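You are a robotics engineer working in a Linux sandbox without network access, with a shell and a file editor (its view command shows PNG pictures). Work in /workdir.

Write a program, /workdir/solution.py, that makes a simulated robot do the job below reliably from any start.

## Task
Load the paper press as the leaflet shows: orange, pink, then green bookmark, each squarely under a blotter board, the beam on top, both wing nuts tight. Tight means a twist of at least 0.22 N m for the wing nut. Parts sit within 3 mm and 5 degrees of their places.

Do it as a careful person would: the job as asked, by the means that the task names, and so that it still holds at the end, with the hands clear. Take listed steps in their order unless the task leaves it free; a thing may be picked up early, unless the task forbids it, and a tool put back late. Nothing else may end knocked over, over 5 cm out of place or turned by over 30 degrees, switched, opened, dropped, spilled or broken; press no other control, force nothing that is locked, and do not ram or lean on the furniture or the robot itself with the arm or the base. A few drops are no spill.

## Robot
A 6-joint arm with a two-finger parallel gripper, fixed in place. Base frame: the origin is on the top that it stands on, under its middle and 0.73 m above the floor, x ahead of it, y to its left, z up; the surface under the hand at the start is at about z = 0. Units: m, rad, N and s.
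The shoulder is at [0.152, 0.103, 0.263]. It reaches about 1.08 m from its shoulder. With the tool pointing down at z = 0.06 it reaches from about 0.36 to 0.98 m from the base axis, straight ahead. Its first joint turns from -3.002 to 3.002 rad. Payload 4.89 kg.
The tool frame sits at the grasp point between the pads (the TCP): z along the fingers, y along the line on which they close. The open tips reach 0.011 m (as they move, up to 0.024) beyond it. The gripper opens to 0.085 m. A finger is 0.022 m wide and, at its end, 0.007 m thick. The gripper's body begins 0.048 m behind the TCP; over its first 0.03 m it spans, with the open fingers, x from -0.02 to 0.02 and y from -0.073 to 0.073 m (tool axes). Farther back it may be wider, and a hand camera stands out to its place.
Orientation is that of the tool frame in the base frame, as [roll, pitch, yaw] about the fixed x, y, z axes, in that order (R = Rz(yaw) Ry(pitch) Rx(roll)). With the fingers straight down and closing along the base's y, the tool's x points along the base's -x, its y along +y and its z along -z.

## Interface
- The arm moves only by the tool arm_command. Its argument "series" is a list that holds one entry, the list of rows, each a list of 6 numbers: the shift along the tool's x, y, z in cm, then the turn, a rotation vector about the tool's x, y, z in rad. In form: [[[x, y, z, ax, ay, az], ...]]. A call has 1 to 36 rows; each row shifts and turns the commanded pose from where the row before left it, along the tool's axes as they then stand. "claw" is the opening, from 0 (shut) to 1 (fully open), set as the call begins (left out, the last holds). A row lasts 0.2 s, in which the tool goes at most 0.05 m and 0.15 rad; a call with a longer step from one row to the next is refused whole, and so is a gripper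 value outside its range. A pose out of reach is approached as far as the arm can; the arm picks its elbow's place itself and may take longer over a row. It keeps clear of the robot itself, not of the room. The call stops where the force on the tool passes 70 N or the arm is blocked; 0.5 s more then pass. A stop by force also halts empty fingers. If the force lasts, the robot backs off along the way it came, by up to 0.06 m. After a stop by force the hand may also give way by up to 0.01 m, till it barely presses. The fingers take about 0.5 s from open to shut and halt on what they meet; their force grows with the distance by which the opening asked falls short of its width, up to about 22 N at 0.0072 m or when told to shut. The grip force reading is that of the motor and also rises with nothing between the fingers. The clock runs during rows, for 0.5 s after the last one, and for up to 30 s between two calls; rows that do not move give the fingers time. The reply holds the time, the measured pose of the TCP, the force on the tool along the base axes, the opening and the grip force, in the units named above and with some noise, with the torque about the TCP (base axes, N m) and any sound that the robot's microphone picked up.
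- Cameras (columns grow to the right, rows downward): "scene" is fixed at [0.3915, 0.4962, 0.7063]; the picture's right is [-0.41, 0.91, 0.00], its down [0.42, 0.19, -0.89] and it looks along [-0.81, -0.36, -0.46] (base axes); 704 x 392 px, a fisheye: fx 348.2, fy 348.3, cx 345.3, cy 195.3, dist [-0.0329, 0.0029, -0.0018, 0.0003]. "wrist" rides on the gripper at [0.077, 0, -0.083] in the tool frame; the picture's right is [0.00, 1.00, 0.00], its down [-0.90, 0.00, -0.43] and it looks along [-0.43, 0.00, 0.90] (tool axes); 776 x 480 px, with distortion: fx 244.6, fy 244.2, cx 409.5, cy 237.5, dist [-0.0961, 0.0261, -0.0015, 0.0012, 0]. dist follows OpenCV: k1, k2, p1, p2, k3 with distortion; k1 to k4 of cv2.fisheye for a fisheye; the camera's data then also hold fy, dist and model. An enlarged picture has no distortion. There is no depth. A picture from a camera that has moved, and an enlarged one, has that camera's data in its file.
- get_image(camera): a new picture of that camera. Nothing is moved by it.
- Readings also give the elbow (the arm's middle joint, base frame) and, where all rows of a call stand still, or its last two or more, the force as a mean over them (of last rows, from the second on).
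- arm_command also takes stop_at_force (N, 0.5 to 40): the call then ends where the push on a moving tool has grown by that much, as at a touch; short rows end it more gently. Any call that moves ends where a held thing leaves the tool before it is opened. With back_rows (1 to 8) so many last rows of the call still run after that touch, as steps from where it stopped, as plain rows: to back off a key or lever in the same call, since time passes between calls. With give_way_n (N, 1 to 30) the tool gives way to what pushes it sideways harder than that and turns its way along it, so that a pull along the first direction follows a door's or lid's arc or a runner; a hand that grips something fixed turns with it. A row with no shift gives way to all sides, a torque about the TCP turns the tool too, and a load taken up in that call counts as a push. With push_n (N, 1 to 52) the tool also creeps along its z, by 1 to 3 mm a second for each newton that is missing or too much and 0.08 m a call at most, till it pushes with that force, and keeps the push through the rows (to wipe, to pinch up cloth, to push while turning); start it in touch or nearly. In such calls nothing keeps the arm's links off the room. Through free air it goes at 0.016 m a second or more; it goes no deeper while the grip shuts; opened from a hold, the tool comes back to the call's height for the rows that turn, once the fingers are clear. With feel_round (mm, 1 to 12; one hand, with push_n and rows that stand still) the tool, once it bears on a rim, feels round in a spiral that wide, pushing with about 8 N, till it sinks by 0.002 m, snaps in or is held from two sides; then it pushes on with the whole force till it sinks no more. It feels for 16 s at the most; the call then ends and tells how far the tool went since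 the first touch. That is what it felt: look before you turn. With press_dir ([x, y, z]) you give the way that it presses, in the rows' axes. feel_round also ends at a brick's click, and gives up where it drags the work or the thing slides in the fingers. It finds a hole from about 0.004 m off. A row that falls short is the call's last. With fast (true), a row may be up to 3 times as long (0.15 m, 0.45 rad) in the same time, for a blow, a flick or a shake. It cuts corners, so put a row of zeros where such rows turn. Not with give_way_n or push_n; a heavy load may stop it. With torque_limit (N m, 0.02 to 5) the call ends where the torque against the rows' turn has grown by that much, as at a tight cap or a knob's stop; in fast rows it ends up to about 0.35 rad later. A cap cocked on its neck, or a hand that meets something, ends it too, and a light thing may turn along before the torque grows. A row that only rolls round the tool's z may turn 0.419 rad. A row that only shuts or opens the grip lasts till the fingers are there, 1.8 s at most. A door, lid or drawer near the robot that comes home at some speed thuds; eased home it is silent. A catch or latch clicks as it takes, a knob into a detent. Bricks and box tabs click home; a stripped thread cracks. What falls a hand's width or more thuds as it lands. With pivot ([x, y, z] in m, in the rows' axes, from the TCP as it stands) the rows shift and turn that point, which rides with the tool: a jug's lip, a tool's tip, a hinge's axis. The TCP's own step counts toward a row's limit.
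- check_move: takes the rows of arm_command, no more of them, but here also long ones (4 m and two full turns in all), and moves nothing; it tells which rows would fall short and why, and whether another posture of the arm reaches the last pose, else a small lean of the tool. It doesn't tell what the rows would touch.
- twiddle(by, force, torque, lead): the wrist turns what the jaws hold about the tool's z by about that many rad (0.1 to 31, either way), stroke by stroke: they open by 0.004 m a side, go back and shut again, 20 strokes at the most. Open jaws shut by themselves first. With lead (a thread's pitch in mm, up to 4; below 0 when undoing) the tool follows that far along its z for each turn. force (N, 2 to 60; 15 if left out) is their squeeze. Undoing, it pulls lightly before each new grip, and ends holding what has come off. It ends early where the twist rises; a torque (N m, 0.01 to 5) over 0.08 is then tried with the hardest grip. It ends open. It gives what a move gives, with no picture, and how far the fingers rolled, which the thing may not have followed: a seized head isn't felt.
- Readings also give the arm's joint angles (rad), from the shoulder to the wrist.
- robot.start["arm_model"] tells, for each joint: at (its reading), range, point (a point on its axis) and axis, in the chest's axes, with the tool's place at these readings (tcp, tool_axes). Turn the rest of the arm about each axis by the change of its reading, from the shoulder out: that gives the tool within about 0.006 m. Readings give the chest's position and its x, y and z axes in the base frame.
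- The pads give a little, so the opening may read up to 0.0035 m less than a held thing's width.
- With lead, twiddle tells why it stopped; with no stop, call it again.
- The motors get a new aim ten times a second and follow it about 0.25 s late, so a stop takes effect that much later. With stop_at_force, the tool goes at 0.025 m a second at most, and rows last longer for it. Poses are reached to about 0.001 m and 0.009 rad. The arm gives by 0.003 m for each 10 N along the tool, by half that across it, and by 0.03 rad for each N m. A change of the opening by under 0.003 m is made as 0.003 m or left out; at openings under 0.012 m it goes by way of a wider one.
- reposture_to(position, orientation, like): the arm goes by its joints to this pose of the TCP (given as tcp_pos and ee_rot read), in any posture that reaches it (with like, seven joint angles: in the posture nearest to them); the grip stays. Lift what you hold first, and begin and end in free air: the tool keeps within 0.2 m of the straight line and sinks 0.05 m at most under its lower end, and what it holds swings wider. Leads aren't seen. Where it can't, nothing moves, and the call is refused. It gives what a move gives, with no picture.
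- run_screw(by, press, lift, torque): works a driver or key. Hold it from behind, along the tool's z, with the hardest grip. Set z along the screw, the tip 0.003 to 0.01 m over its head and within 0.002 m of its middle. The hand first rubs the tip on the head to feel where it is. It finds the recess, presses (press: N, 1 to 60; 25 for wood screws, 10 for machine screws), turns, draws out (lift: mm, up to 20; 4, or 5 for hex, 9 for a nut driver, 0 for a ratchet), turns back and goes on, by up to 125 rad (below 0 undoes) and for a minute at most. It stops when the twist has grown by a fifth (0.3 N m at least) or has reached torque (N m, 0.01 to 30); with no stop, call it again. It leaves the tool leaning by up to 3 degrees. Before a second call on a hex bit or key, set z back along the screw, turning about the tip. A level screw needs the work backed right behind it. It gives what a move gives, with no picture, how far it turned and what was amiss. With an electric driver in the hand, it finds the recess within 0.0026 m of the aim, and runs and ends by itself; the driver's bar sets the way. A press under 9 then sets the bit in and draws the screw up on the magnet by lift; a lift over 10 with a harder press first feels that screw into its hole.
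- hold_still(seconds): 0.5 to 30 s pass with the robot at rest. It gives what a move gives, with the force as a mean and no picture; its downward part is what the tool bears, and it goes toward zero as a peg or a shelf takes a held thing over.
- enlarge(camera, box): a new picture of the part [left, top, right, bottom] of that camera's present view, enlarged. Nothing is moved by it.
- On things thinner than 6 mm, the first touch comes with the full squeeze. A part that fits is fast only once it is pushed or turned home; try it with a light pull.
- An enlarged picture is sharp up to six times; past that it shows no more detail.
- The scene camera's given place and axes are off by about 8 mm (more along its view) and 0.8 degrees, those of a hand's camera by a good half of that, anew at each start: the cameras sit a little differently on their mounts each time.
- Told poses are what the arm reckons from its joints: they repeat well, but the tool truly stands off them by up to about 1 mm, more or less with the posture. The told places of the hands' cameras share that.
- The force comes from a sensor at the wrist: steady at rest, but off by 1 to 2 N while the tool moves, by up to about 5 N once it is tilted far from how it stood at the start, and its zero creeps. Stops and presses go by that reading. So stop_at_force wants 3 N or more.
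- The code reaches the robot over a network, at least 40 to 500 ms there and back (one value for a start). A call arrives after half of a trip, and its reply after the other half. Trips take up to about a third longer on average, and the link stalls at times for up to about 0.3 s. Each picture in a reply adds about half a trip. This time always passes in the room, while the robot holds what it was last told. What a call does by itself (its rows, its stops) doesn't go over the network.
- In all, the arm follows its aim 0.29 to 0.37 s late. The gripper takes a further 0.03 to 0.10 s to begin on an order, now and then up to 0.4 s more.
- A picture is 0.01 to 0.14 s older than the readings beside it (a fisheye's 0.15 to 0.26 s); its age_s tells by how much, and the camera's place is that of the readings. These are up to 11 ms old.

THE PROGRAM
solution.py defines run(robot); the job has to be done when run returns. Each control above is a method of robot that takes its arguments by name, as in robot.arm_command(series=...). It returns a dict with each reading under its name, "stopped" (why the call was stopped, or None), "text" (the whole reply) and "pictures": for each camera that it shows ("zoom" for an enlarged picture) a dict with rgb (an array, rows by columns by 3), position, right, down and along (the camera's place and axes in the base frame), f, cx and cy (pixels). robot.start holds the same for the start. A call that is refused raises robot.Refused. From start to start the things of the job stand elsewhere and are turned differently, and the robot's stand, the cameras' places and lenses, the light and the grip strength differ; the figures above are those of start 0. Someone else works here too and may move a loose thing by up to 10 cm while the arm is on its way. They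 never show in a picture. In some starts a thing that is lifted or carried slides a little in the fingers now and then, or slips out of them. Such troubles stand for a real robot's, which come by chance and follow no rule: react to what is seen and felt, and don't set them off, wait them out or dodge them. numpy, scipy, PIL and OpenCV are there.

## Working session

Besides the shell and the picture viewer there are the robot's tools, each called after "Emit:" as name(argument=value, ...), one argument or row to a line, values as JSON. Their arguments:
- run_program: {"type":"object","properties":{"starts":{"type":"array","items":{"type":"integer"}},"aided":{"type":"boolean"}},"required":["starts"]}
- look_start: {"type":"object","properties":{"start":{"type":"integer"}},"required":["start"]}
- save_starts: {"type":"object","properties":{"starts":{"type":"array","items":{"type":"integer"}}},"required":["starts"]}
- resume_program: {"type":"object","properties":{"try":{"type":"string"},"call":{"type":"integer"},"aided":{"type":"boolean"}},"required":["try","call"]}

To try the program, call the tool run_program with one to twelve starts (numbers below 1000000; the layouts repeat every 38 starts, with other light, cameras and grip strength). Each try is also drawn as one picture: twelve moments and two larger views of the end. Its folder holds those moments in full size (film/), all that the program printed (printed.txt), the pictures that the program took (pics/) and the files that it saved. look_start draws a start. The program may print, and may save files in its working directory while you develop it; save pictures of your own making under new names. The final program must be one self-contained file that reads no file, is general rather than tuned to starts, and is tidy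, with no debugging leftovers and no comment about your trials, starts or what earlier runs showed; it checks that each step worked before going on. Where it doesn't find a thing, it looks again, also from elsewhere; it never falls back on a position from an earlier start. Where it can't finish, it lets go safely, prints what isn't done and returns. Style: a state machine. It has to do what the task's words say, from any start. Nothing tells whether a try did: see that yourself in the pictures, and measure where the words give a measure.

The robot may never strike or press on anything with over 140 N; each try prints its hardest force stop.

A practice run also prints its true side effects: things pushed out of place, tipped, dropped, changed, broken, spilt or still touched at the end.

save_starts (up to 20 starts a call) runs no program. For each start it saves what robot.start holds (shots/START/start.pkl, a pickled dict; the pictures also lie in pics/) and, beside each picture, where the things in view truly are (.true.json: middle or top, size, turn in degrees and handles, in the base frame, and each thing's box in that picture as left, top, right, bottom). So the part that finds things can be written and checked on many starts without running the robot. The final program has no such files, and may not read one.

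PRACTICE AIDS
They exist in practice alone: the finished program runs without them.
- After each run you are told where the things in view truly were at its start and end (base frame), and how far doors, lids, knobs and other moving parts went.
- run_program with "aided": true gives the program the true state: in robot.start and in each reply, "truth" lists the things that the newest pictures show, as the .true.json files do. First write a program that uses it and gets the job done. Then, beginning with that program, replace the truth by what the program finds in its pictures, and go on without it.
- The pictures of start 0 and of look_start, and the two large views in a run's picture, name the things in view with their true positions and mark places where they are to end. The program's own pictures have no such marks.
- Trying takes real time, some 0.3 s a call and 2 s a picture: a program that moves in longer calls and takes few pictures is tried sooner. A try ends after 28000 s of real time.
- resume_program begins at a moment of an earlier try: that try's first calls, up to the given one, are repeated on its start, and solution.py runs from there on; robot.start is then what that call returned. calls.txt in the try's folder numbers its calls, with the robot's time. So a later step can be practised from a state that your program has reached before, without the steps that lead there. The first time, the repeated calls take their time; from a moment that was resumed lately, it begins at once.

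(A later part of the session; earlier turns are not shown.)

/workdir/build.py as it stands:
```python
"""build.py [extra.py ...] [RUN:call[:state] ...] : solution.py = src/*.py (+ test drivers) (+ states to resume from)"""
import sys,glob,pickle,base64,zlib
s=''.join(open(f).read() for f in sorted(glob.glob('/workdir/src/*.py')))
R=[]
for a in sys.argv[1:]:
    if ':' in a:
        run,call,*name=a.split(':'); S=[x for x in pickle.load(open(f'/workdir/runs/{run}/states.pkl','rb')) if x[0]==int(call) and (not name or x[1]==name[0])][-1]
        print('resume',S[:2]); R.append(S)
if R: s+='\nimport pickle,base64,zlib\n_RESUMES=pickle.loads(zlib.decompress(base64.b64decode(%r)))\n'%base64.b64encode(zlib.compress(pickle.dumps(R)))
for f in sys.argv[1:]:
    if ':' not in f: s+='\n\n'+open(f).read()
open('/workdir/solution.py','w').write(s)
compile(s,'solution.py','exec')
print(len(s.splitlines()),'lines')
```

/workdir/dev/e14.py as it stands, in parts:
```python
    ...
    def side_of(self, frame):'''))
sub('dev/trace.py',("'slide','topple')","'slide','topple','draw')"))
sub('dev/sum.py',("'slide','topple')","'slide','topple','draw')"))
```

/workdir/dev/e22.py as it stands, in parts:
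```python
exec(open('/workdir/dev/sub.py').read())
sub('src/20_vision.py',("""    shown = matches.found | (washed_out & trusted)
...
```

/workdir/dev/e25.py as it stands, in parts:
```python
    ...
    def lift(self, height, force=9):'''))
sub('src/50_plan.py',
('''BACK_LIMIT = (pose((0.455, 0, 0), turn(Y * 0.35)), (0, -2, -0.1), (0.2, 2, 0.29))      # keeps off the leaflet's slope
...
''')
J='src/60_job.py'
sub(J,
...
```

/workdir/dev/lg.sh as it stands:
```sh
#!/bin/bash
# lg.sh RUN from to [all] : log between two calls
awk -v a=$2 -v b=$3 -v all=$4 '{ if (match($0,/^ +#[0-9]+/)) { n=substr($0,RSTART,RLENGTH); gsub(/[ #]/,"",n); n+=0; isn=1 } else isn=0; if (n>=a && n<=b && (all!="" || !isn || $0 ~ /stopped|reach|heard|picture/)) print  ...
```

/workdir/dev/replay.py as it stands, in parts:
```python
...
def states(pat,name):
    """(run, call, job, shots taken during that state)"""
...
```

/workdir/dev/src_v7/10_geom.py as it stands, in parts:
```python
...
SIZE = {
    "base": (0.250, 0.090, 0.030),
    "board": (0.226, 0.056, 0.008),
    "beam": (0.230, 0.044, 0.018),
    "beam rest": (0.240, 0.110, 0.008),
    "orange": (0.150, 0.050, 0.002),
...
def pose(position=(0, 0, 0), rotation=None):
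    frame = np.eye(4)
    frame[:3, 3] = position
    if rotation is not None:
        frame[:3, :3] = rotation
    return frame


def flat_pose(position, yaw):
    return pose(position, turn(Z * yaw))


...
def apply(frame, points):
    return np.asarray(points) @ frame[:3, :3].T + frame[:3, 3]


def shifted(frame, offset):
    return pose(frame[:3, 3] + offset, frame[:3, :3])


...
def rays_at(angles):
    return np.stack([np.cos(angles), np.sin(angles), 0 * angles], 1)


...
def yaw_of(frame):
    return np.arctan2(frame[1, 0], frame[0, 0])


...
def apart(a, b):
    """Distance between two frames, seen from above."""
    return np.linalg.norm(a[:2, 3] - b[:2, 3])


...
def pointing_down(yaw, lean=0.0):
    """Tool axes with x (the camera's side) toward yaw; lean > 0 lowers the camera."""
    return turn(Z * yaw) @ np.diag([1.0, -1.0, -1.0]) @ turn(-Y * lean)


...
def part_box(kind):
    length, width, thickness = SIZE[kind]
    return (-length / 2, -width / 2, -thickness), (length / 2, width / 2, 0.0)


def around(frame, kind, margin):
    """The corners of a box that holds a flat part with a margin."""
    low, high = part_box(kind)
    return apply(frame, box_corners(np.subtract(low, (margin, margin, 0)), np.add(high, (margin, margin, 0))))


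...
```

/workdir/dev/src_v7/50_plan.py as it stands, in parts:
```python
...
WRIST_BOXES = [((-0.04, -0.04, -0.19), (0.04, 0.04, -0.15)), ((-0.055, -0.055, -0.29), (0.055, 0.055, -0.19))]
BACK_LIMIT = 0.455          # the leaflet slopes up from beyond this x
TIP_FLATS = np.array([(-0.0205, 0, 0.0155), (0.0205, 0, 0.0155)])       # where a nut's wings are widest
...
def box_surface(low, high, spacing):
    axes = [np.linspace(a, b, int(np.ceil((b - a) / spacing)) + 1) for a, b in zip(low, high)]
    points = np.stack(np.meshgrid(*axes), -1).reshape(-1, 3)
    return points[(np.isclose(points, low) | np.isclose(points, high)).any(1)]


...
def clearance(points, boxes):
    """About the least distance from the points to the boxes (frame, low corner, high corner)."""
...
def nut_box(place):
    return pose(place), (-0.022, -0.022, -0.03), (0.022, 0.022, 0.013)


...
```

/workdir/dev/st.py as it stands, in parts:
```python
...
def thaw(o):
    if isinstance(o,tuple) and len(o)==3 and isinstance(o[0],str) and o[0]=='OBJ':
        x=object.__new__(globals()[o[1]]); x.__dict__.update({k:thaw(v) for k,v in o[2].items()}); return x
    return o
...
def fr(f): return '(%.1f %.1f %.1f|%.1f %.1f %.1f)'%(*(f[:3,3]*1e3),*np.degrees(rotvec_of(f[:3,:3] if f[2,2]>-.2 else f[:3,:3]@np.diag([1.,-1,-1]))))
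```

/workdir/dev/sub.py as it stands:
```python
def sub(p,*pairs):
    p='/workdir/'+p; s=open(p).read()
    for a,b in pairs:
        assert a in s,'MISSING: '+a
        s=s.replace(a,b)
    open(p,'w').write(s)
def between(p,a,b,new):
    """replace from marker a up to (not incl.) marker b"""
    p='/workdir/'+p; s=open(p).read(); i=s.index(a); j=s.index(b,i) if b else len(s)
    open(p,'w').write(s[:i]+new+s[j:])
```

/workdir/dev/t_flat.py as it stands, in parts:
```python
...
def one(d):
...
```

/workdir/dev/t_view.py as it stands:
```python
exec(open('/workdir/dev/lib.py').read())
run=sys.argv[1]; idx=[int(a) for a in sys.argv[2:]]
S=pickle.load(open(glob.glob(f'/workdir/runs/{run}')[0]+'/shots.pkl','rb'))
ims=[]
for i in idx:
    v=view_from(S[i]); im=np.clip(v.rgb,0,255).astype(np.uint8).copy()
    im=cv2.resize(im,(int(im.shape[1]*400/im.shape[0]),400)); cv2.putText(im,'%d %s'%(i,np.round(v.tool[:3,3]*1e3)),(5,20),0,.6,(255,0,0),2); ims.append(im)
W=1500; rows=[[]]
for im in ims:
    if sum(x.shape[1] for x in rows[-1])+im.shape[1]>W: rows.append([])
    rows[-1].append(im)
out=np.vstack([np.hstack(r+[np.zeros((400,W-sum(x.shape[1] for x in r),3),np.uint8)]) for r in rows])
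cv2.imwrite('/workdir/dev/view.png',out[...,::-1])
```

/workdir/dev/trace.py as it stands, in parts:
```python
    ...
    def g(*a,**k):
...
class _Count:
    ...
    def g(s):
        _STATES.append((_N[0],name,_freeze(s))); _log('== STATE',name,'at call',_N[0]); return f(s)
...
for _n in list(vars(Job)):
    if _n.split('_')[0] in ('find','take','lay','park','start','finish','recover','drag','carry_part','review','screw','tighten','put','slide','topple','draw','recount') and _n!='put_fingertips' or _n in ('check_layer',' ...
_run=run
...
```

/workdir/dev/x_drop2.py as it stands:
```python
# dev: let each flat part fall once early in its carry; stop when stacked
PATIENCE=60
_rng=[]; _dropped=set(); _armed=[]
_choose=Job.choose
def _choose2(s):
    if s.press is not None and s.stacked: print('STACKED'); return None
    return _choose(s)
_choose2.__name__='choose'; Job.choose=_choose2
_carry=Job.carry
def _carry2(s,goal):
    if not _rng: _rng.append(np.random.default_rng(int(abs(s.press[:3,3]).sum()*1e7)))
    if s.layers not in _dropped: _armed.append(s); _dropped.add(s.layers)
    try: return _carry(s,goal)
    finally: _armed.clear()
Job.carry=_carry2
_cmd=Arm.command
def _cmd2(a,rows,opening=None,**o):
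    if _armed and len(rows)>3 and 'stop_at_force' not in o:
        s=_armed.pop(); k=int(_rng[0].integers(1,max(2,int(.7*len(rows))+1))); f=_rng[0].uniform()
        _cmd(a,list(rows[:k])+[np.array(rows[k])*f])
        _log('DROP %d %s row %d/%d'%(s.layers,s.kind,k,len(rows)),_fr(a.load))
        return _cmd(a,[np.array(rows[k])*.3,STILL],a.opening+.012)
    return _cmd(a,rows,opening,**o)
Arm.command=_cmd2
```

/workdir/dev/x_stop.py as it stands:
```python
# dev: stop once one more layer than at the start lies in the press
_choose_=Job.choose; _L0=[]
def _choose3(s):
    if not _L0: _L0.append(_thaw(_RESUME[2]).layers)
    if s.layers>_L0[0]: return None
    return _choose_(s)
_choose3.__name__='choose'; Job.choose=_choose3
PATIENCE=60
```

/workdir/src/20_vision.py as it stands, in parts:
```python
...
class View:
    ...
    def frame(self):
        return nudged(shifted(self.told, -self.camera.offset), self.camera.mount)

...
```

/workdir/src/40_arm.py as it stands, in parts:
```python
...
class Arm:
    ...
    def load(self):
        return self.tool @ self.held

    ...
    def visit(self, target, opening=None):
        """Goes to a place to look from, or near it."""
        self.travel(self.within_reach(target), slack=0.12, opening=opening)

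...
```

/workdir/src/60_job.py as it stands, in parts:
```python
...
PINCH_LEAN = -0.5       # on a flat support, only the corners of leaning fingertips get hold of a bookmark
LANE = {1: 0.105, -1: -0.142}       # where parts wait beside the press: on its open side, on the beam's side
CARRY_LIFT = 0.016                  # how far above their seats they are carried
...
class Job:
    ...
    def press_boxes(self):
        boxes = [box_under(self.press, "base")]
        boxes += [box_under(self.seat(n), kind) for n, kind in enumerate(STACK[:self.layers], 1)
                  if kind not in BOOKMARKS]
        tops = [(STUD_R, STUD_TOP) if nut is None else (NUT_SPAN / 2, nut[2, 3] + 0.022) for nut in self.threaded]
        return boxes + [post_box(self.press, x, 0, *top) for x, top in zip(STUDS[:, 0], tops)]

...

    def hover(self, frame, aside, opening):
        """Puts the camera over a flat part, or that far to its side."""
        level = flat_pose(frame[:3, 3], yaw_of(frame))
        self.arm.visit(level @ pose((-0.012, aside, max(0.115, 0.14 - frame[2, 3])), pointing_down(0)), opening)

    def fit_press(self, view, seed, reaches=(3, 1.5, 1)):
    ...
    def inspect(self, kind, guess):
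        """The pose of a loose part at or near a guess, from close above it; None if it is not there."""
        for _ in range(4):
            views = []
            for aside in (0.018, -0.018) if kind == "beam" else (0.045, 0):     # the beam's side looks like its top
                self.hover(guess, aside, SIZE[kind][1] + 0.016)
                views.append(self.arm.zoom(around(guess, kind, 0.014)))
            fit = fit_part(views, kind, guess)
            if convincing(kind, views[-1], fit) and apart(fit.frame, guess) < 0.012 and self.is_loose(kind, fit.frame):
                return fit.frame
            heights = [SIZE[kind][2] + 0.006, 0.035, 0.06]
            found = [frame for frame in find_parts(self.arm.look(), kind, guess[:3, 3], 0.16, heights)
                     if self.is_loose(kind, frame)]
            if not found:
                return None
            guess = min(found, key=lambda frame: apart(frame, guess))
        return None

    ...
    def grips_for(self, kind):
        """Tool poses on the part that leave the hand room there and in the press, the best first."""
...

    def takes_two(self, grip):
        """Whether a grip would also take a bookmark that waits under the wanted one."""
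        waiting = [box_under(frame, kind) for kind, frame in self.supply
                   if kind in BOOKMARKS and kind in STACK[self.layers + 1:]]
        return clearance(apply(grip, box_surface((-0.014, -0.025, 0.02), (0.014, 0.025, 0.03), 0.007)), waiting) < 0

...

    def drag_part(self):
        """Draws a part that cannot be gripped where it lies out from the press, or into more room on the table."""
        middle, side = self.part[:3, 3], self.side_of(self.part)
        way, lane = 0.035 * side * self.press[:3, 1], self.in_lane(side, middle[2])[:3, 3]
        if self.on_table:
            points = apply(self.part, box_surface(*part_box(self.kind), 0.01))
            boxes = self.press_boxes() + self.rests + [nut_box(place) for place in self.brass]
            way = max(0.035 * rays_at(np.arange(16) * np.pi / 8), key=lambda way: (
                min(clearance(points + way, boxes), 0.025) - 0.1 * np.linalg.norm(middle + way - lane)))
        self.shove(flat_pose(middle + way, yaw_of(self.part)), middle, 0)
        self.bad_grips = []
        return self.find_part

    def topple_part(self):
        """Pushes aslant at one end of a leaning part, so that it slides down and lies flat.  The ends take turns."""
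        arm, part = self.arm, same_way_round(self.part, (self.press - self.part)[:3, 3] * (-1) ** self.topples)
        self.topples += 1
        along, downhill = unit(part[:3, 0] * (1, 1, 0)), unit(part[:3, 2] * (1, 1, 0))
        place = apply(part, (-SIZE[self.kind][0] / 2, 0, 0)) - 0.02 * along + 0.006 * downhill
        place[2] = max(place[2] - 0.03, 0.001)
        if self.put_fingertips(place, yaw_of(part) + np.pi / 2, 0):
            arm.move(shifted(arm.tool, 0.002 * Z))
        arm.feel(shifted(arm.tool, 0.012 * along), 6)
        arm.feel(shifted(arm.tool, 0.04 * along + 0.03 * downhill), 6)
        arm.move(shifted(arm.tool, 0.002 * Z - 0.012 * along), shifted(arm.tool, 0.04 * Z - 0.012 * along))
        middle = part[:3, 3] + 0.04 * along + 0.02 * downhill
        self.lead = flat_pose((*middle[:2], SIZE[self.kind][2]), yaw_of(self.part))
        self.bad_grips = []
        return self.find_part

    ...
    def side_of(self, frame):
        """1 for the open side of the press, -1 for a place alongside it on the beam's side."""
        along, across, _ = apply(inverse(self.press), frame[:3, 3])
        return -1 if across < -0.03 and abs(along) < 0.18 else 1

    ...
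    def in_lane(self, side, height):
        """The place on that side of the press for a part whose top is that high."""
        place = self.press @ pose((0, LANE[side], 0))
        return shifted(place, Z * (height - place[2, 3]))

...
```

```bash
cd /workdir && cp -r src dev/src_v8 && python - <<'EOF'
exec(open('dev/sub.py').read())
sub('src/50_plan.py',
('''BACK_LIMIT = 0.455 ''','''BODY_BOX = (np.eye(4), (-0.3, -0.235, -0.2), (0.15, 0.3, 0.3))      # the robot's body and the table under it
BACK_LIMIT = 0.455 '''))
sub('src/60_job.py',
('''        """Puts the camera over a flat part, or that far to its side."""
        level = flat_pose(frame[:3, 3], yaw_of(frame))
        self.arm.visit(level @ pose((-0.012, aside, max(0.115, 0.14 - frame[2, 3])), pointing_down(0)), opening)
''','''        """Puts the camera over a flat part, or that far to its side.  A part that reaches
        under the robot's body is seen from farther off."""
        level = flat_pose(frame[:3, 3], yaw_of(frame))
        tool = level @ pose((-0.012, aside, max(0.115, 0.14 - frame[2, 3])), pointing_down(0))
        if clearance(around(frame, kind, 0), [BODY_BOX]) < 0:
            tool = pose(frame[:3, 3] + (0.05 + 2 * aside, -0.2, 0.16), pointing_down(np.pi / 2, -0.8))
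        self.arm.visit(tool, SIZE[kind][1] + 0.016)
'''),
('def hover(self, frame, aside, opening):','def hover(self, kind, frame, aside):'),
('self.hover(guess, aside, SIZE[kind][1] + 0.016)','self.hover(kind, guess, aside)'),
('''        """Whether a grip would also take a bookmark that waits under the wanted one."""''',
 '''        """Whether a grip would also meet a bookmark that waits under or beside the wanted one."""'''),
('box_surface((-0.014, -0.025, 0.02), (0.014, 0.025, 0.03), 0.007)','box_surface((-0.014, -0.04, 0.02), (0.014, 0.04, 0.03), 0.007)'),
('takes_two','meets_two'),
('''        way, lane = 0.035 * side * self.press[:3, 1], self.in_lane(side, middle[2])[:3, 3]
        if self.on_table:
            points = apply(self.part, box_surface(*part_box(self.kind), 0.01))
            boxes = self.press_boxes() + self.rests + [nut_box(place) for place in self.brass]
            way = max(0.035 * rays_at(np.arange(16) * np.pi / 8), key=lambda way: (
                min(clearance(points + way, boxes), 0.025) - 0.1 * np.linalg.norm(middle + way - lane)))
        self.shove(flat_pose(middle + way, yaw_of(self.part)), middle, 0)
''','''        way = 0.035 * side * self.press[:3, 1]
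        if self.on_table:
            points = apply(self.part, box_surface(*part_box(self.kind), 0.01))
            boxes = self.press_boxes() + self.rests + [BODY_BOX] + [nut_box(place) for place in self.brass]
            goal = self.in_lane(side, middle[2])[:3, 3] + 0.6 * way
            way = max(0.035 * rays_at(np.arange(16) * np.pi / 8), key=lambda way: (
                min(clearance(points + way, boxes), 0.025) - 0.1 * np.linalg.norm(middle + way - goal)))
        ahead = apply(self.part, (1.5 * way @ self.part[:3, 0], 0, 0))
        self.shove(flat_pose(middle + way, yaw_of(self.part)), ahead, 0)
'''))
sub('dev/trace.py',('takes_two','meets_two'))
EOF
cat > dev/t_drag.py <<'EOF'
exec(open('/workdir/dev/st.py').read())
for run,call in (('068_start322',126),('068_start313',393),('068_start337',414),('068_start310',496),('068_start310',514),('068_start310',202)):
    S=[x for x in pickle.load(open(f'/workdir/runs/{run}/states.pkl','rb')) if x[1]=='drag_part' and x[0]<=call]
    j=thaw(S[-1][2]); kind=j.kind
    print(run,S[-1][0],kind,'press',fr(j.press),'nuts',[np.round(b[:2]*1e3) for b in j.brass])
    def shove(goal,place,o):
        print('    at',fr(j.part),'grips',sum(1 for g in j.grips_for(kind) if g[1,0]>0),'place',np.round(place*1e3)); j.part=shifted(j.part,.8*(goal-j.part)[:3,3])
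    j.shove=shove
    for i in range(5): j.drag_part()
EOF
python dev/t_drag.py
```

```text
068_start322 126 orange press (245.7 -530.3 29.9|0.0 0.0 90.0) nuts [array([  61., -524.]), array([  60., -606.])]
    at (140.1 -406.2 1.8|-0.5 -0.3 90.7) grips 0 place [ 141. -459.    2.]
    at (140.1 -434.2 1.8|-0.5 -0.3 90.7) grips 0 place [ 141. -487.    2.]
    at (140.1 -462.2 1.8|-0.5 -0.3 90.7) grips 0 place [ 141. -515.    2.]
    at (140.1 -490.2 1.8|-0.5 -0.3 90.7) grips 0 place [ 141. -543.    2.]
    at (140.1 -518.2 1.8|-0.5 -0.3 90.7) grips 0 place [ 141. -571.    2.]
068_start313 393 green press (245.1 -530.1 29.7|0.0 0.0 90.0) nuts [array([  60., -528.]), array([  61., -606.])]
    at (140.7 -445.0 2.0|1.2 0.6 90.0) grips 0 place [ 141. -498.    2.]
    at (140.7 -473.0 2.0|1.2 0.6 90.0) grips 0 place [ 141. -526.    2.]
    at (140.7 -501.0 2.0|1.2 0.6 90.0) grips 0 place [ 141. -554.    2.]
    at (140.7 -529.0 2.0|1.2 0.6 90.0) grips 0 place [ 141. -582.    2.]
    at (140.7 -557.0 2.0|1.2 0.6 90.0) grips 0 place [ 141. -505.    2.]
068_start337 414 green press (247.2 -532.1 29.7|0.0 0.0 91.3) nuts [array([ 286., -284.]), array([  61., -525.]), array([  60., -602.])]
    at (140.9 -464.7 1.6|0.0 0.0 91.4) grips 0 place [ 142. -517.    2.]
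    at (140.9 -492.7 1.6|0.0 0.0 91.4) grips 0 place [ 142. -545.    2.]
    at (140.9 -520.7 1.6|0.0 0.0 91.4) grips 0 place [ 142. -573.    2.]
    at (140.9 -548.7 1.6|0.0 0.0 91.4) grips 0 place [ 140. -496.    2.]
    at (140.9 -520.7 1.6|0.0 0.0 91.4) grips 0 place [ 142. -573.    2.]
068_start310 496 green press (245.3 -480.2 29.6|0.0 0.0 90.0) nuts [array([ 314., -252.]), array([  60., -524.]), array([  60., -603.])]
    at (169.4 -231.6 1.6|0.1 -0.1 84.4) grips 0 place [ 164. -284.    1.]
    at (169.4 -259.6 1.6|0.1 -0.1 84.4) grips 1 place [ 165. -306.    1.]
    at (180.1 -285.5 1.6|0.1 -0.1 84.4) grips 1 place [ 175. -338.    1.]
    at (180.1 -313.5 1.6|0.1 -0.1 84.4) grips 0 place [ 178. -338.    2.]
    at (154.2 -324.2 1.6|0.1 -0.1 84.4) grips 2 place [ 150. -365.    1.]
068_start310 514 green press (245.3 -480.2 29.6|0.0 0.0 90.0) nuts [array([ 314., -252.]), array([  60., -524.]), array([  60., -603.])]
    at (160.0 -235.7 1.4|0.0 0.0 84.4) grips 0 place [ 155. -282.    1.]
    at (170.7 -261.6 1.4|0.0 0.0 84.4) grips 1 place [ 166. -308.    1.]
    at (181.4 -287.4 1.4|0.0 0.0 84.4) grips 0 place [ 177. -328.    1.]
    at (161.6 -307.2 1.4|0.0 0.0 84.4) grips 1 place [ 158. -348.    1.]
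    at (141.8 -327.0 1.4|0.0 0.0 84.4) grips 6 place [ 137. -377.    1.]
068_start310 202 pink press (245.5 -480.2 29.6|0.0 0.0 90.1) nuts [array([ 314., -252.]), array([  60., -524.]), array([  60., -603.])]
    at (140.0 -380.1 1.7|0.0 0.0 90.1) grips 0 place [ 140. -433.    2.]
    at (140.0 -408.1 1.7|0.0 0.0 90.1) grips 0 place [ 140. -461.    2.]
    at (140.0 -436.1 1.7|0.0 0.0 90.1) grips 0 place [ 140. -489.    2.]
    at (140.0 -464.1 1.7|0.0 0.0 90.1) grips 0 place [ 140. -517.    2.]
    at (140.0 -492.1 1.7|0.0 0.0 90.1) grips 0 place [ 140. -440.    2.]
```

```bash
cd /workdir && python - <<'EOF'
exec(open('dev/sub.py').read())
between('src/60_job.py','''    def drag_part(self):''','''    def topple_part(self):''','''    def room_to_grip(self, frame):
        """The room beside the part in work if it lay at that pose; the knuckles need more at the press."""
        points = apply(frame, box_surface(*part_box(self.kind), 0.01))
        others = self.rests + [BODY_BOX] + [nut_box(place) for place in self.brass]
        return min(clearance(points, self.press_boxes()) - 0.025, clearance(points, others), 0.018)

    def drag_part(self):
        """Draws a part that cannot be gripped where it lies out from the press, or into more room on the table."""
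        side = self.side_of(self.part)
        way, lane = 0.035 * side * self.press[:3, 1], self.in_lane(side, 0)
        if self.on_table:
            way = max(0.035 * rays_at(np.arange(16) * np.pi / 8), key=lambda way: (
                self.room_to_grip(shifted(self.part, way)) - 0.1 * apart(shifted(self.part, way), lane)))
        ahead = apply(self.part, (1.5 * way @ self.part[:3, 0], 0, 0))
        self.shove(flat_pose(self.part[:3, 3] + way, yaw_of(self.part)), ahead, 0)
        self.bad_grips = []
        return self.find_part

''')
sub('dev/trace.py',("'meets_two'","'meets_two','room_to_grip'"))
EOF
python dev/t_drag.py
```

```text
068_start322 126 orange press (245.7 -530.3 29.9|0.0 0.0 90.0) nuts [array([  61., -524.]), array([  60., -606.])]
    at (140.1 -406.2 1.8|-0.5 -0.3 90.7) grips 0 place [ 141. -454.    2.]
    at (129.4 -432.1 1.8|-0.5 -0.3 90.7) grips 7 place [ 130. -485.    2.]
    at (129.4 -460.1 1.8|-0.5 -0.3 90.7) grips 7 place [ 130. -513.    2.]
    at (129.4 -488.1 1.8|-0.5 -0.3 90.7) grips 7 place [ 130. -541.    2.]
    at (129.4 -516.1 1.8|-0.5 -0.3 90.7) grips 7 place [ 130. -569.    2.]
068_start313 393 green press (245.1 -530.1 29.7|0.0 0.0 90.0) nuts [array([  60., -528.]), array([  61., -606.])]
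    at (140.7 -445.0 2.0|1.2 0.6 90.0) grips 0 place [ 141. -494.    2.]
    at (130.0 -470.9 2.0|1.2 0.6 90.0) grips 8 place [ 130. -523.    2.]
    at (130.0 -498.9 2.0|1.2 0.6 90.0) grips 8 place [ 130. -551.    2.]
    at (130.0 -526.9 2.0|1.2 0.6 90.0) grips 8 place [ 130. -579.    2.]
    at (130.0 -554.9 2.0|1.2 0.6 90.0) grips 8 place [ 130. -502.    2.]
068_start337 414 green press (247.2 -532.1 29.7|0.0 0.0 91.3) nuts [array([ 286., -284.]), array([  61., -525.]), array([  60., -602.])]
    at (140.9 -464.7 1.6|0.0 0.0 91.4) grips 0 place [ 142. -513.    2.]
    at (130.2 -490.6 1.6|0.0 0.0 91.4) grips 8 place [ 131. -543.    2.]
    at (130.2 -518.6 1.6|0.0 0.0 91.4) grips 8 place [ 131. -571.    2.]
    at (130.2 -546.6 1.6|0.0 0.0 91.4) grips 8 place [ 129. -494.    2.]
    at (130.2 -518.6 1.6|0.0 0.0 91.4) grips 8 place [ 131. -571.    2.]
068_start310 496 green press (245.3 -480.2 29.6|0.0 0.0 90.0) nuts [array([ 314., -252.]), array([  60., -524.]), array([  60., -603.])]
    at (169.4 -231.6 1.6|0.1 -0.1 84.4) grips 0 place [ 164. -284.    1.]
    at (169.4 -259.6 1.6|0.1 -0.1 84.4) grips 1 place [ 165. -310.    1.]
    at (158.7 -285.5 1.6|0.1 -0.1 84.4) grips 1 place [ 154. -336.    1.]
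    at (148.0 -311.4 1.6|0.1 -0.1 84.4) grips 3 place [ 144. -352.    1.]
    at (128.2 -331.2 1.6|0.1 -0.1 84.4) grips 8 place [ 123. -381.    1.]
068_start310 514 green press (245.3 -480.2 29.6|0.0 0.0 90.0) nuts [array([ 314., -252.]), array([  60., -524.]), array([  60., -603.])]
    at (160.0 -235.7 1.4|0.0 0.0 84.4) grips 0 place [ 155. -288.    1.]
    at (160.0 -263.7 1.4|0.0 0.0 84.4) grips 2 place [ 155. -316.    1.]
    at (160.0 -291.7 1.4|0.0 0.0 84.4) grips 3 place [ 155. -342.    1.]
    at (149.2 -317.6 1.4|0.0 0.0 84.4) grips 2 place [ 145. -358.    1.]
    at (129.4 -337.4 1.4|0.0 0.0 84.4) grips 8 place [ 125. -387.    1.]
068_start310 202 pink press (245.5 -480.2 29.6|0.0 0.0 90.1) nuts [array([ 314., -252.]), array([  60., -524.]), array([  60., -603.])]
    at (140.0 -380.1 1.7|0.0 0.0 90.1) grips 0 place [ 140. -429.    2.]
    at (129.3 -406.0 1.7|0.0 0.0 90.1) grips 7 place [ 129. -458.    2.]
    at (129.3 -434.0 1.7|0.0 0.0 90.1) grips 7 place [ 129. -486.    2.]
    at (129.3 -462.0 1.7|0.0 0.0 90.1) grips 7 place [ 129. -514.    2.]
    at (129.3 -490.0 1.7|0.0 0.0 90.1) grips 7 place [ 129. -437.    2.]
```

```bash
cd /workdir && python - <<'EOF'
exec(open('dev/sub.py').read())
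sub('src/60_job.py',('LANE = {1: 0.105, -1: -0.142}       #','LANE = {1: 0.111, -1: -0.142}       #'))
EOF
python build.py 068_start322:121:take_part 068_start310:471:find_part 068_start316:129:find_part 068_start319:191:find_part dev/trace.py dev/x_stop.py
```

```text
resume (121, 'take_part')
resume (471, 'find_part')
resume (129, 'find_part')
resume (191, 'find_part')
2163 lines
```

Emit:
resume_program(
  try="068_start316",
  call=129,
  aided=true,
)

```text
start 316: the program ran to its end; ended at 282 s after 128 calls; force stops 0; side effects: none; picture: runs/069_start316/film.png
truly, at the start (base frame, m): press base middle [0.245, -0.43, 0.046], turned -90.0 degrees; orange bookmark middle [0.29, -0.186, 0.017], turned -86.0 degrees; blotter board middle [0.245, -0.715, 0.02], turned -89.0 degrees; pink bookmark middle [0.372, -0.181, 0.017], turned -86.0 degrees; blotter board middle [0.327, -0.714, 0.02], turned -89.0 degrees; green bookmark middle [0.208, -0.191, 0.017], turned -86.0 degrees; blotter board middle [0.409, -0.713, 0.02], turned -89.0 degrees; press beam middle [0.415, -0.43, 0.017], turned -90.0 degrees; wing nut middle [0.113, -0.503, 0.009], turned 173.0 degrees; wing nut middle [0.337, -0.57, 0.011], turned -174.0 degrees; beam rest middle [0.385, -0.43, 0.008], turned -90.0 degrees; press leaflet middle [0.565, -0.413, 0.133], turned -90.0 degrees; bookmark rest middle [0.29, -0.186, 0.008], turned -86.0 degrees; blotter rest middle [0.327, -0.714, 0.008], turned -89.0 degrees
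truly, at the end (base frame, m): press base middle [0.245, -0.43, 0.046], turned -90.0 degrees; orange bookmark middle [0.146, -0.23, 0.001], turned -85.0 degrees; blotter board middle [0.245, -0.715, 0.02], turned -89.0 degrees; pink bookmark middle [0.372, -0.181, 0.017], turned -86.0 degrees; blotter board middle [0.327, -0.714, 0.02], turned -89.0 degrees; green bookmark middle [0.208, -0.191, 0.017], turned -86.0 degrees; blotter board middle [0.409, -0.713, 0.02], turned -89.0 degrees; press beam middle [0.415, -0.43, 0.017], turned -90.0 degrees; wing nut middle [0.06, -0.521, 0.011], turned 180.0 degrees; wing nut middle [0.337, -0.57, 0.011], turned -174.0 degrees; beam rest middle [0.385, -0.43, 0.008], turned -90.0 degrees; bookmark rest middle [0.29, -0.186, 0.008], turned -86.0 degrees; blotter rest middle [0.327, -0.714, 0.008], turned -89.0 degrees; press leaflet middle [0.565, -0.413, 0.133], turned -90.0 degrees
Setback: the orange bookmark is out of reach
Setback: the orange bookmark is out of reach
Setback: the orange bookmark is out of reach
Setback: the orange bookmark is out of reach
Setback: the orange bookmark is out of reach
Setback: the orange bookmark is out of reach
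Setback: the orange bookmark is out of reach
Setback: the orange bookmark is out of reach
Setback: the orange bookmark is out of reach
Setback: the orange bookmark is out of reach
Not done: lay the orange bookmark, lay the blotter board, lay the pink bookmark, lay the blotter board, lay the green bookmark, lay the blotter board, lay the beam, put a wing nut on its stud, put a wing nut on its stud, tighten the wing nuts
```

```bash
cd /workdir && bash dev/lg.sh 069_start316 129 200 | grep -v -E "^> (recover|release|take_part|find_part|drag_part)|< (release|recover|shove|take_part|find_part|drag_part|way_clear)|! (take_part|carry)|picture" | cut -c1-150 | head -60; python dev/t_view.py 069_start316 0 1 3
```

```text
 < inspect (161.1 -263.9 9.8|-14.2 -17.5 99.3)  (4.6s)
== STATE take_part at call 138
== STATE topple_part at call 138
> topple_part
> put_fingertips [ 138. -172.    1.] 0.1828 0
 unreachable (137.9 -171.6 24.3|0.0 0.0 10.5) would fall short: row 7, 8 (row 7: the arm would meet the robot's body; short by 0.09 m and 0.0 rad; no 
 unreachable (137.9 -179.6 22.9|20.0 -1.8 10.4) would fall short: row 7, 8 (row 7: the arm would meet the robot's body; short by 0.048 m and 0.0 rad; 
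 unreachable (137.9 -183.8 20.9|31.4 -2.9 10.2) would fall short: row 7, 8 (row 7: the arm would meet the robot's body; short by 0.046 m and 0.0 rad; 
 unreachable (137.9 -164.7 23.3|-17.1 1.6 10.4) would fall short: row 7, 8 (row 7: the arm would meet the robot's body; short by 0.167 m and 0.0 rad; 
 ! put_fingertips SETBACK the orange bookmark is out of reach
 ! topple_part SETBACK the orange bookmark is out of reach
== STATE recover at call 142
== STATE find_part at call 144
> inspect orange (161.1 -263.9 9.8|-14.2 -17.5 99.3)
 < inspect (160.7 -263.2 8.8|-13.1 -16.5 99.4)  (0.6s)
== STATE take_part at call 148
== STATE topple_part at call 148
> topple_part
> put_fingertips [ 172. -358.    1.] 3.3245 0
 < put_fingertips False  (0.0s)
 < topple_part find_part  (0.1s)
== STATE find_part at call 156
> inspect orange (133.9 -227.9 2.0|0.0 0.0 100.5)
 < inspect (146.8 -231.2 2.4|0.0 0.0 95.2)  (2.6s)
== STATE take_part at call 165
== STATE drag_part at call 165
> shove (146.8 -196.2 2.4|0.0 0.0 95.2) [ 142. -179.    2.] 0
> put_fingertips [ 142. -179.   -6.] 3.2323 0
 unreachable (142.1 -179.2 17.8|0.0 0.0 -174.8) would fall short: row 8, 9 (row 8: the arm would meet the robot's body; short by 0.08 m and 0.0 rad; n
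 unreachable (142.1 -187.2 16.4|1.4 30.4 -172.2) would fall short: row 8, 9 (row 8: the arm would meet the robot's body; short by 0.055 m and 0.0 rad;
 unreachable (142.1 -191.4 14.3|2.2 47.5 -168.4) would fall short: row 8, 9 (row 8: the arm would meet the robot's body; short by 0.053 m and 0.0 rad;
 unreachable (142.1 -172.3 16.7|-1.2 -26.1 -172.9) would fall short: row 8, 9 (row 8: the arm would meet the robot's body; short by 0.163 m and 0.0 ra
 ! put_fingertips SETBACK the orange bookmark is out of reach
 ! shove SETBACK the orange bookmark is out of reach
 ! drag_part SETBACK the orange bookmark is out of reach
== STATE recover at call 169
== STATE find_part at call 171
> inspect orange (146.8 -231.2 2.4|0.0 0.0 95.2)
 < inspect (146.7 -230.6 1.5|0.0 0.0 95.2)  (0.1s)
== STATE take_part at call 175
== STATE drag_part at call 175
> shove (146.7 -195.6 1.5|0.0 0.0 95.2) [ 142. -179.    2.] 0
> put_fingertips [ 142. -179.   -6.] 3.2322 0
 unreachable (141.9 -178.5 16.9|0.0 0.0 -174.8) would fall short: row 8, 9 (row 8: the arm would meet the robot's body; short by 0.082 m and 0.0 rad; 
 unreachable (141.9 -186.5 15.5|1.4 30.4 -172.2) would fall short: row 8, 9 (row 8: the arm would meet the robot's body; short by 0.056 m and 0.0 rad;
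 unreachable (141.9 -190.7 13.4|2.2 47.5 -168.4) would fall short: row 8, 9 (row 8: the arm would meet the robot's body; short by 0.054 m and 0.0 rad;
 unreachable (141.9 -171.6 15.8|-1.2 -26.1 -172.9) would fall short: row 8, 9 (row 8: the arm would meet the robot's body; short by 0.163 m and 0.0 ra
 ! put_fingertips SETBACK the orange bookmark is out of reach
 ! shove SETBACK the orange bookmark is out of reach
 ! drag_part SETBACK the orange bookmark is out of reach
== STATE recover at call 179
== STATE find_part at call 181
> inspect orange (146.7 -230.6 1.5|0.0 0.0 95.2)
 < inspect (146.7 -231.0 2.1|0.0 0.0 95.2)  (0.1s)
== STATE take_part at call 185
== STATE drag_part at call 185
> shove (146.7 -196.0 2.1|0.0 0.0 95.2) [ 142. -179.    2.] 0
> put_fingertips [ 142. -179.   -6.] 3.2324 0
 unreachable (142.0 -179.0 17.4|0.0 0.0 -174.8) would fall short: row 8, 9 (row 8: the arm would meet the robot's body; short by 0.08 m and 0.0 rad; n
 unreachable (142.0 -187.0 16.0|1.4 30.4 -172.2) would fall short: row 8, 9 (row 8: the arm would meet the robot's body; short by 0.055 m and 0.0 rad;
```

View /workdir/dev/view.png

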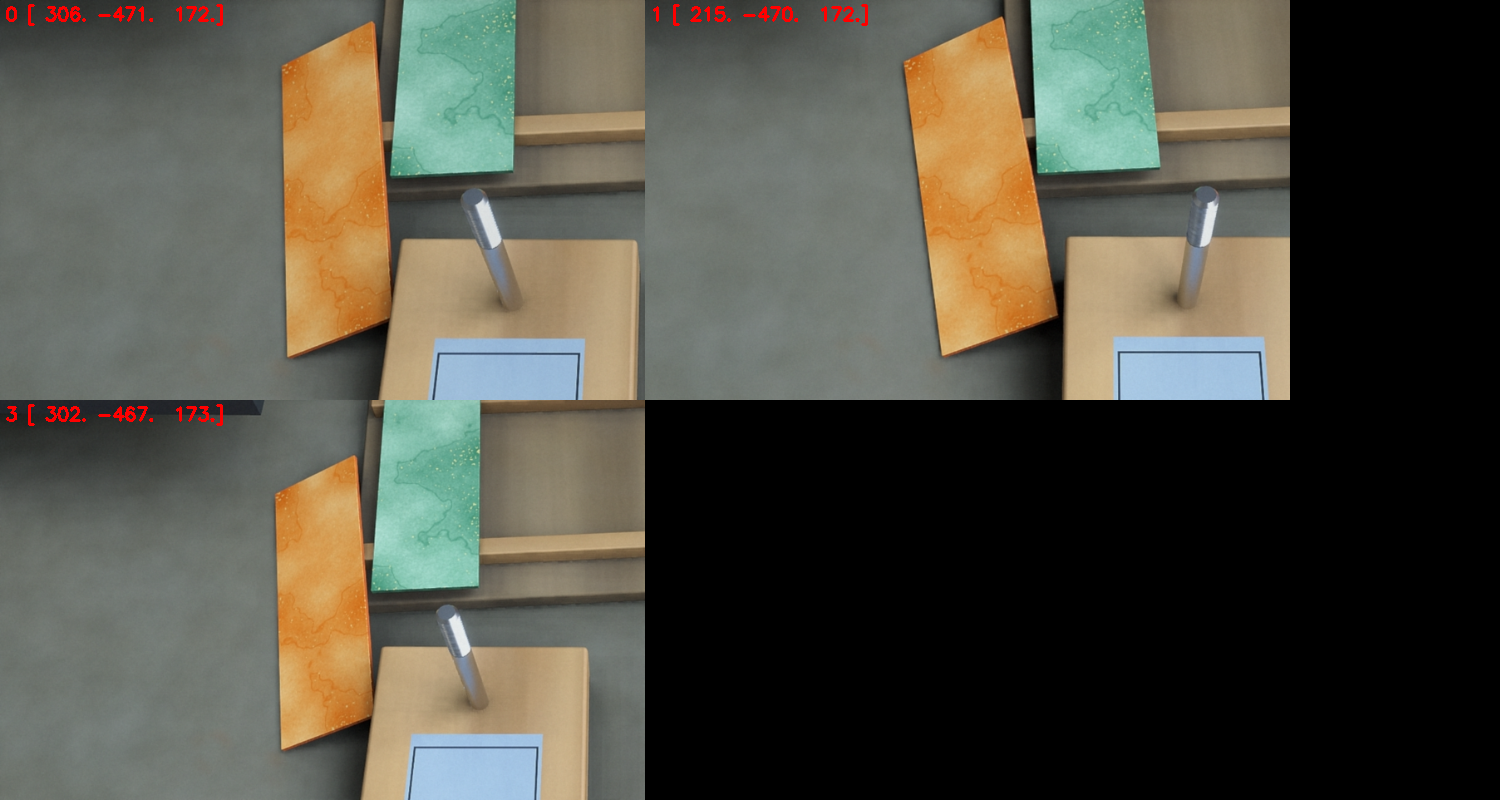

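```bash
cd /workdir && python - <<'EOF'
exec(open('dev/sub.py').read())
between('src/60_job.py','''    def room_to_grip(self''','''    def topple_part(self):''','''    def leading_spot(self, way):
        """Where the fingertips press on the part to draw it that way."""
        return apply(self.part, (1.5 * way @ self.part[:3, 0], 0, 0))

    def drag_merit(self, way):
        """The worth of drawing the part that way over the table: into room, of which the knuckles
        need more at the press, away from the robot's body, and toward the lane."""
        moved = shifted(self.part, way)
        points = apply(moved, box_surface(*part_box(self.kind), 0.01))
        others = self.rests + [nut_box(place) for place in self.brass]
        return (min(clearance(points, self.press_boxes()) - 0.025, clearance(points, others), 0.018)
                + min(clearance([self.leading_spot(way)], [BODY_BOX]), 0.05)
                - 0.1 * apart(moved, self.in_lane(self.side_of(self.part), 0)))

    def drag_part(self):
        """Draws a part that cannot be gripped where it lies out from the press, or into more room on the table."""
        way = 0.035 * self.side_of(self.part) * self.press[:3, 1]
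        if self.on_table:
            way = max(0.035 * rays_at(np.arange(16) * np.pi / 8), key=self.drag_merit)
        self.shove(flat_pose(self.part[:3, 3] + way, yaw_of(self.part)), self.leading_spot(way), 0)
        self.bad_grips = []
        return self.find_part

''')
sub('dev/trace.py',("'room_to_grip'","'drag_merit','leading_spot'"),("and _n!='put_fingertips'","and _n not in ('put_fingertips','drag_merit')"))
sub('dev/t_drag.py',("(('068_start322',126),('068_start313',393),('068_start337',414),","(('069_start316',165),('068_start322',126),"))
EOF
python dev/t_drag.py
```

```text
069_start316 165 orange press (245.9 -430.1 29.8|0.0 0.0 90.0) nuts [array([ 338., -570.]), array([  61., -521.])]
    at (146.8 -231.2 2.4|0.0 0.0 95.2) grips 0 place [ 151. -278.    2.]
    at (136.1 -257.1 2.4|0.0 0.0 95.2) grips 0 place [ 140. -303.    2.]
    at (125.4 -283.0 2.4|0.0 0.0 95.2) grips 7 place [ 130. -335.    2.]
    at (125.4 -311.0 2.4|0.0 0.0 95.2) grips 7 place [ 130. -363.    2.]
    at (125.4 -339.0 2.4|0.0 0.0 95.2) grips 7 place [ 130. -391.    2.]
068_start322 126 orange press (245.7 -530.3 29.9|0.0 0.0 90.0) nuts [array([  61., -524.]), array([  60., -606.])]
    at (140.1 -406.2 1.8|-0.5 -0.3 90.7) grips 0 place [ 141. -454.    2.]
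    at (129.4 -432.1 1.8|-0.5 -0.3 90.7) grips 7 place [ 130. -485.    2.]
    at (129.4 -460.1 1.8|-0.5 -0.3 90.7) grips 7 place [ 130. -513.    2.]
    at (129.4 -488.1 1.8|-0.5 -0.3 90.7) grips 7 place [ 130. -541.    2.]
    at (129.4 -516.1 1.8|-0.5 -0.3 90.7) grips 7 place [ 130. -569.    2.]
068_start310 496 green press (245.3 -480.2 29.6|0.0 0.0 90.0) nuts [array([ 314., -252.]), array([  60., -524.]), array([  60., -603.])]
    at (169.4 -231.6 1.6|0.1 -0.1 84.4) grips 0 place [ 165. -272.    1.]
    at (149.6 -251.4 1.6|0.1 -0.1 84.4) grips 2 place [ 145. -301.    1.]
    at (138.9 -277.3 1.6|0.1 -0.1 84.4) grips 8 place [ 134. -327.    1.]
    at (128.2 -303.2 1.6|0.1 -0.1 84.4) grips 8 place [ 123. -355.    1.]
    at (128.2 -331.2 1.6|0.1 -0.1 84.4) grips 8 place [ 123. -381.    1.]
068_start310 514 green press (245.3 -480.2 29.6|0.0 0.0 90.0) nuts [array([ 314., -252.]), array([  60., -524.]), array([  60., -603.])]
    at (160.0 -235.7 1.4|0.0 0.0 84.4) grips 0 place [ 155. -286.    1.]
    at (149.2 -261.6 1.4|0.0 0.0 84.4) grips 3 place [ 145. -302.    1.]
    at (129.4 -281.4 1.4|0.0 0.0 84.4) grips 8 place [ 124. -333.    1.]
    at (129.4 -309.4 1.4|0.0 0.0 84.4) grips 8 place [ 124. -361.    1.]
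    at (129.4 -337.4 1.4|0.0 0.0 84.4) grips 8 place [ 125. -387.    1.]
068_start310 202 pink press (245.5 -480.2 29.6|0.0 0.0 90.1) nuts [array([ 314., -252.]), array([  60., -524.]), array([  60., -603.])]
    at (140.0 -380.1 1.7|0.0 0.0 90.1) grips 0 place [ 140. -429.    2.]
    at (129.3 -406.0 1.7|0.0 0.0 90.1) grips 7 place [ 129. -458.    2.]
    at (129.3 -434.0 1.7|0.0 0.0 90.1) grips 7 place [ 129. -486.    2.]
    at (129.3 -462.0 1.7|0.0 0.0 90.1) grips 7 place [ 129. -514.    2.]
    at (129.3 -490.0 1.7|0.0 0.0 90.1) grips 7 place [ 129. -437.    2.]
```

```bash
cd /workdir && python build.py 068_start322:121:take_part 068_start310:471:find_part 068_start316:129:find_part 068_start319:191:find_part dev/trace.py dev/x_stop.py >/dev/null
```

```text
(no output)
```

Emit:
resume_program(
  try="068_start316",
  call=129,
  aided=true,
)

```text
start 316: the program ran to its end; ended at 271 s after 76 calls; force stops 0; side effects: none; picture: runs/070_start316/film.png
truly, at the start (base frame, m): press base middle [0.245, -0.43, 0.046], turned -90.0 degrees; orange bookmark middle [0.29, -0.186, 0.017], turned -86.0 degrees; blotter board middle [0.245, -0.715, 0.02], turned -89.0 degrees; pink bookmark middle [0.372, -0.181, 0.017], turned -86.0 degrees; blotter board middle [0.327, -0.714, 0.02], turned -89.0 degrees; green bookmark middle [0.208, -0.191, 0.017], turned -86.0 degrees; blotter board middle [0.409, -0.713, 0.02], turned -89.0 degrees; press beam middle [0.415, -0.43, 0.017], turned -90.0 degrees; wing nut middle [0.113, -0.503, 0.009], turned 173.0 degrees; wing nut middle [0.337, -0.57, 0.011], turned -174.0 degrees; beam rest middle [0.385, -0.43, 0.008], turned -90.0 degrees; press leaflet middle [0.565, -0.413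, 0.133], turned -90.0 degrees; bookmark rest middle [0.29, -0.186, 0.008], turned -86.0 degrees; blotter rest middle [0.327, -0.714, 0.008], turned -89.0 degrees
truly, at the end (base frame, m): press base middle [0.245, -0.43, 0.046], turned -90.0 degrees; orange bookmark middle [0.245, -0.43, 0.031], turned -90.0 degrees; blotter board middle [0.245, -0.715, 0.02], turned -89.0 degrees; pink bookmark middle [0.367, -0.184, 0.017], turned -87.0 degrees; blotter board middle [0.327, -0.714, 0.02], turned -89.0 degrees; green bookmark middle [0.203, -0.191, 0.017], turned -87.0 degrees; blotter board middle [0.409, -0.713, 0.02], turned -89.0 degrees; press beam middle [0.415, -0.43, 0.017], turned -90.0 degrees; wing nut middle [0.06, -0.521, 0.011], turned 180.0 degrees; wing nut middle [0.337, -0.57, 0.011], turned -174.0 degrees; beam rest middle [0.385, -0.43, 0.008], turned -90.0 degrees; bookmark rest middle [0.285, -0.188, 0.008], turned -87.0 degrees; blotter rest middle [0.327, -0.714, 0.008], turned -89.0 degrees; press leaflet middle [0.565, -0.413, 0.133], turned -90.0 degrees
Setback: the orange bookmark is out of reach
```

Emit:
resume_program(
  try="068_start319",
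  call=191,
  aided=true,
)

```text
start 319: the program ran to its end; ended at 326 s after 22 calls; force stops 0; side effects: none; picture: runs/071_start319/film.png
truly, at the start (base frame, m): press base middle [0.245, -0.53, 0.046], turned -90.0 degrees; orange bookmark middle [0.301, -0.274, 0.017], turned -92.0 degrees; blotter board middle [0.234, -0.808, 0.02], turned -88.0 degrees; pink bookmark middle [0.383, -0.278, 0.017], turned -92.0 degrees; blotter board middle [0.316, -0.805, 0.02], turned -88.0 degrees; green bookmark middle [0.22, -0.271, 0.017], turned -92.0 degrees; blotter board middle [0.397, -0.802, 0.02], turned -88.0 degrees; press beam middle [0.419, -0.53, 0.017], turned -95.0 degrees; wing nut middle [0.337, -0.544, 0.017], turned -89.0 degrees; wing nut middle [0.127, -0.7, 0.009], turned 166.0 degrees
truly, at the end (base frame, m): press base middle [0.245, -0.53, 0.046], turned -90.0 degrees; blotter board middle [0.246, -0.529, 0.036], turned -90.0 degrees; pink bookmark middle [0.246, -0.529, 0.041], turned -90.0 degrees; blotter board middle [0.316, -0.805, 0.02], turned -88.0 degrees; green bookmark middle [0.225, -0.27, 0.017], turned -92.0 degrees; blotter board middle [0.397, -0.802, 0.02], turned -88.0 degrees; press beam middle [0.419, -0.53, 0.017], turned -95.0 degrees; wing nut middle [0.06, -0.604, 0.011], turned -179.0 degrees; wing nut middle [0.06, -0.523, 0.011], turned 180.0 degrees; beam rest middle [0.389, -0.528, 0.008], turned -95.0 degrees; blotter rest middle [0.316, -0.805, 0.008], turned -88.0 degrees; bookmark rest middle [0.306, -0.274, 0.008], turned -92.0 degrees; press leaflet middle [0.566, -0.525, 0.133], turned -90.0 degrees
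```

```bash
cd /workdir && python build.py dev/trace.py dev/x_drop2.py
```

```text
2181 lines
```

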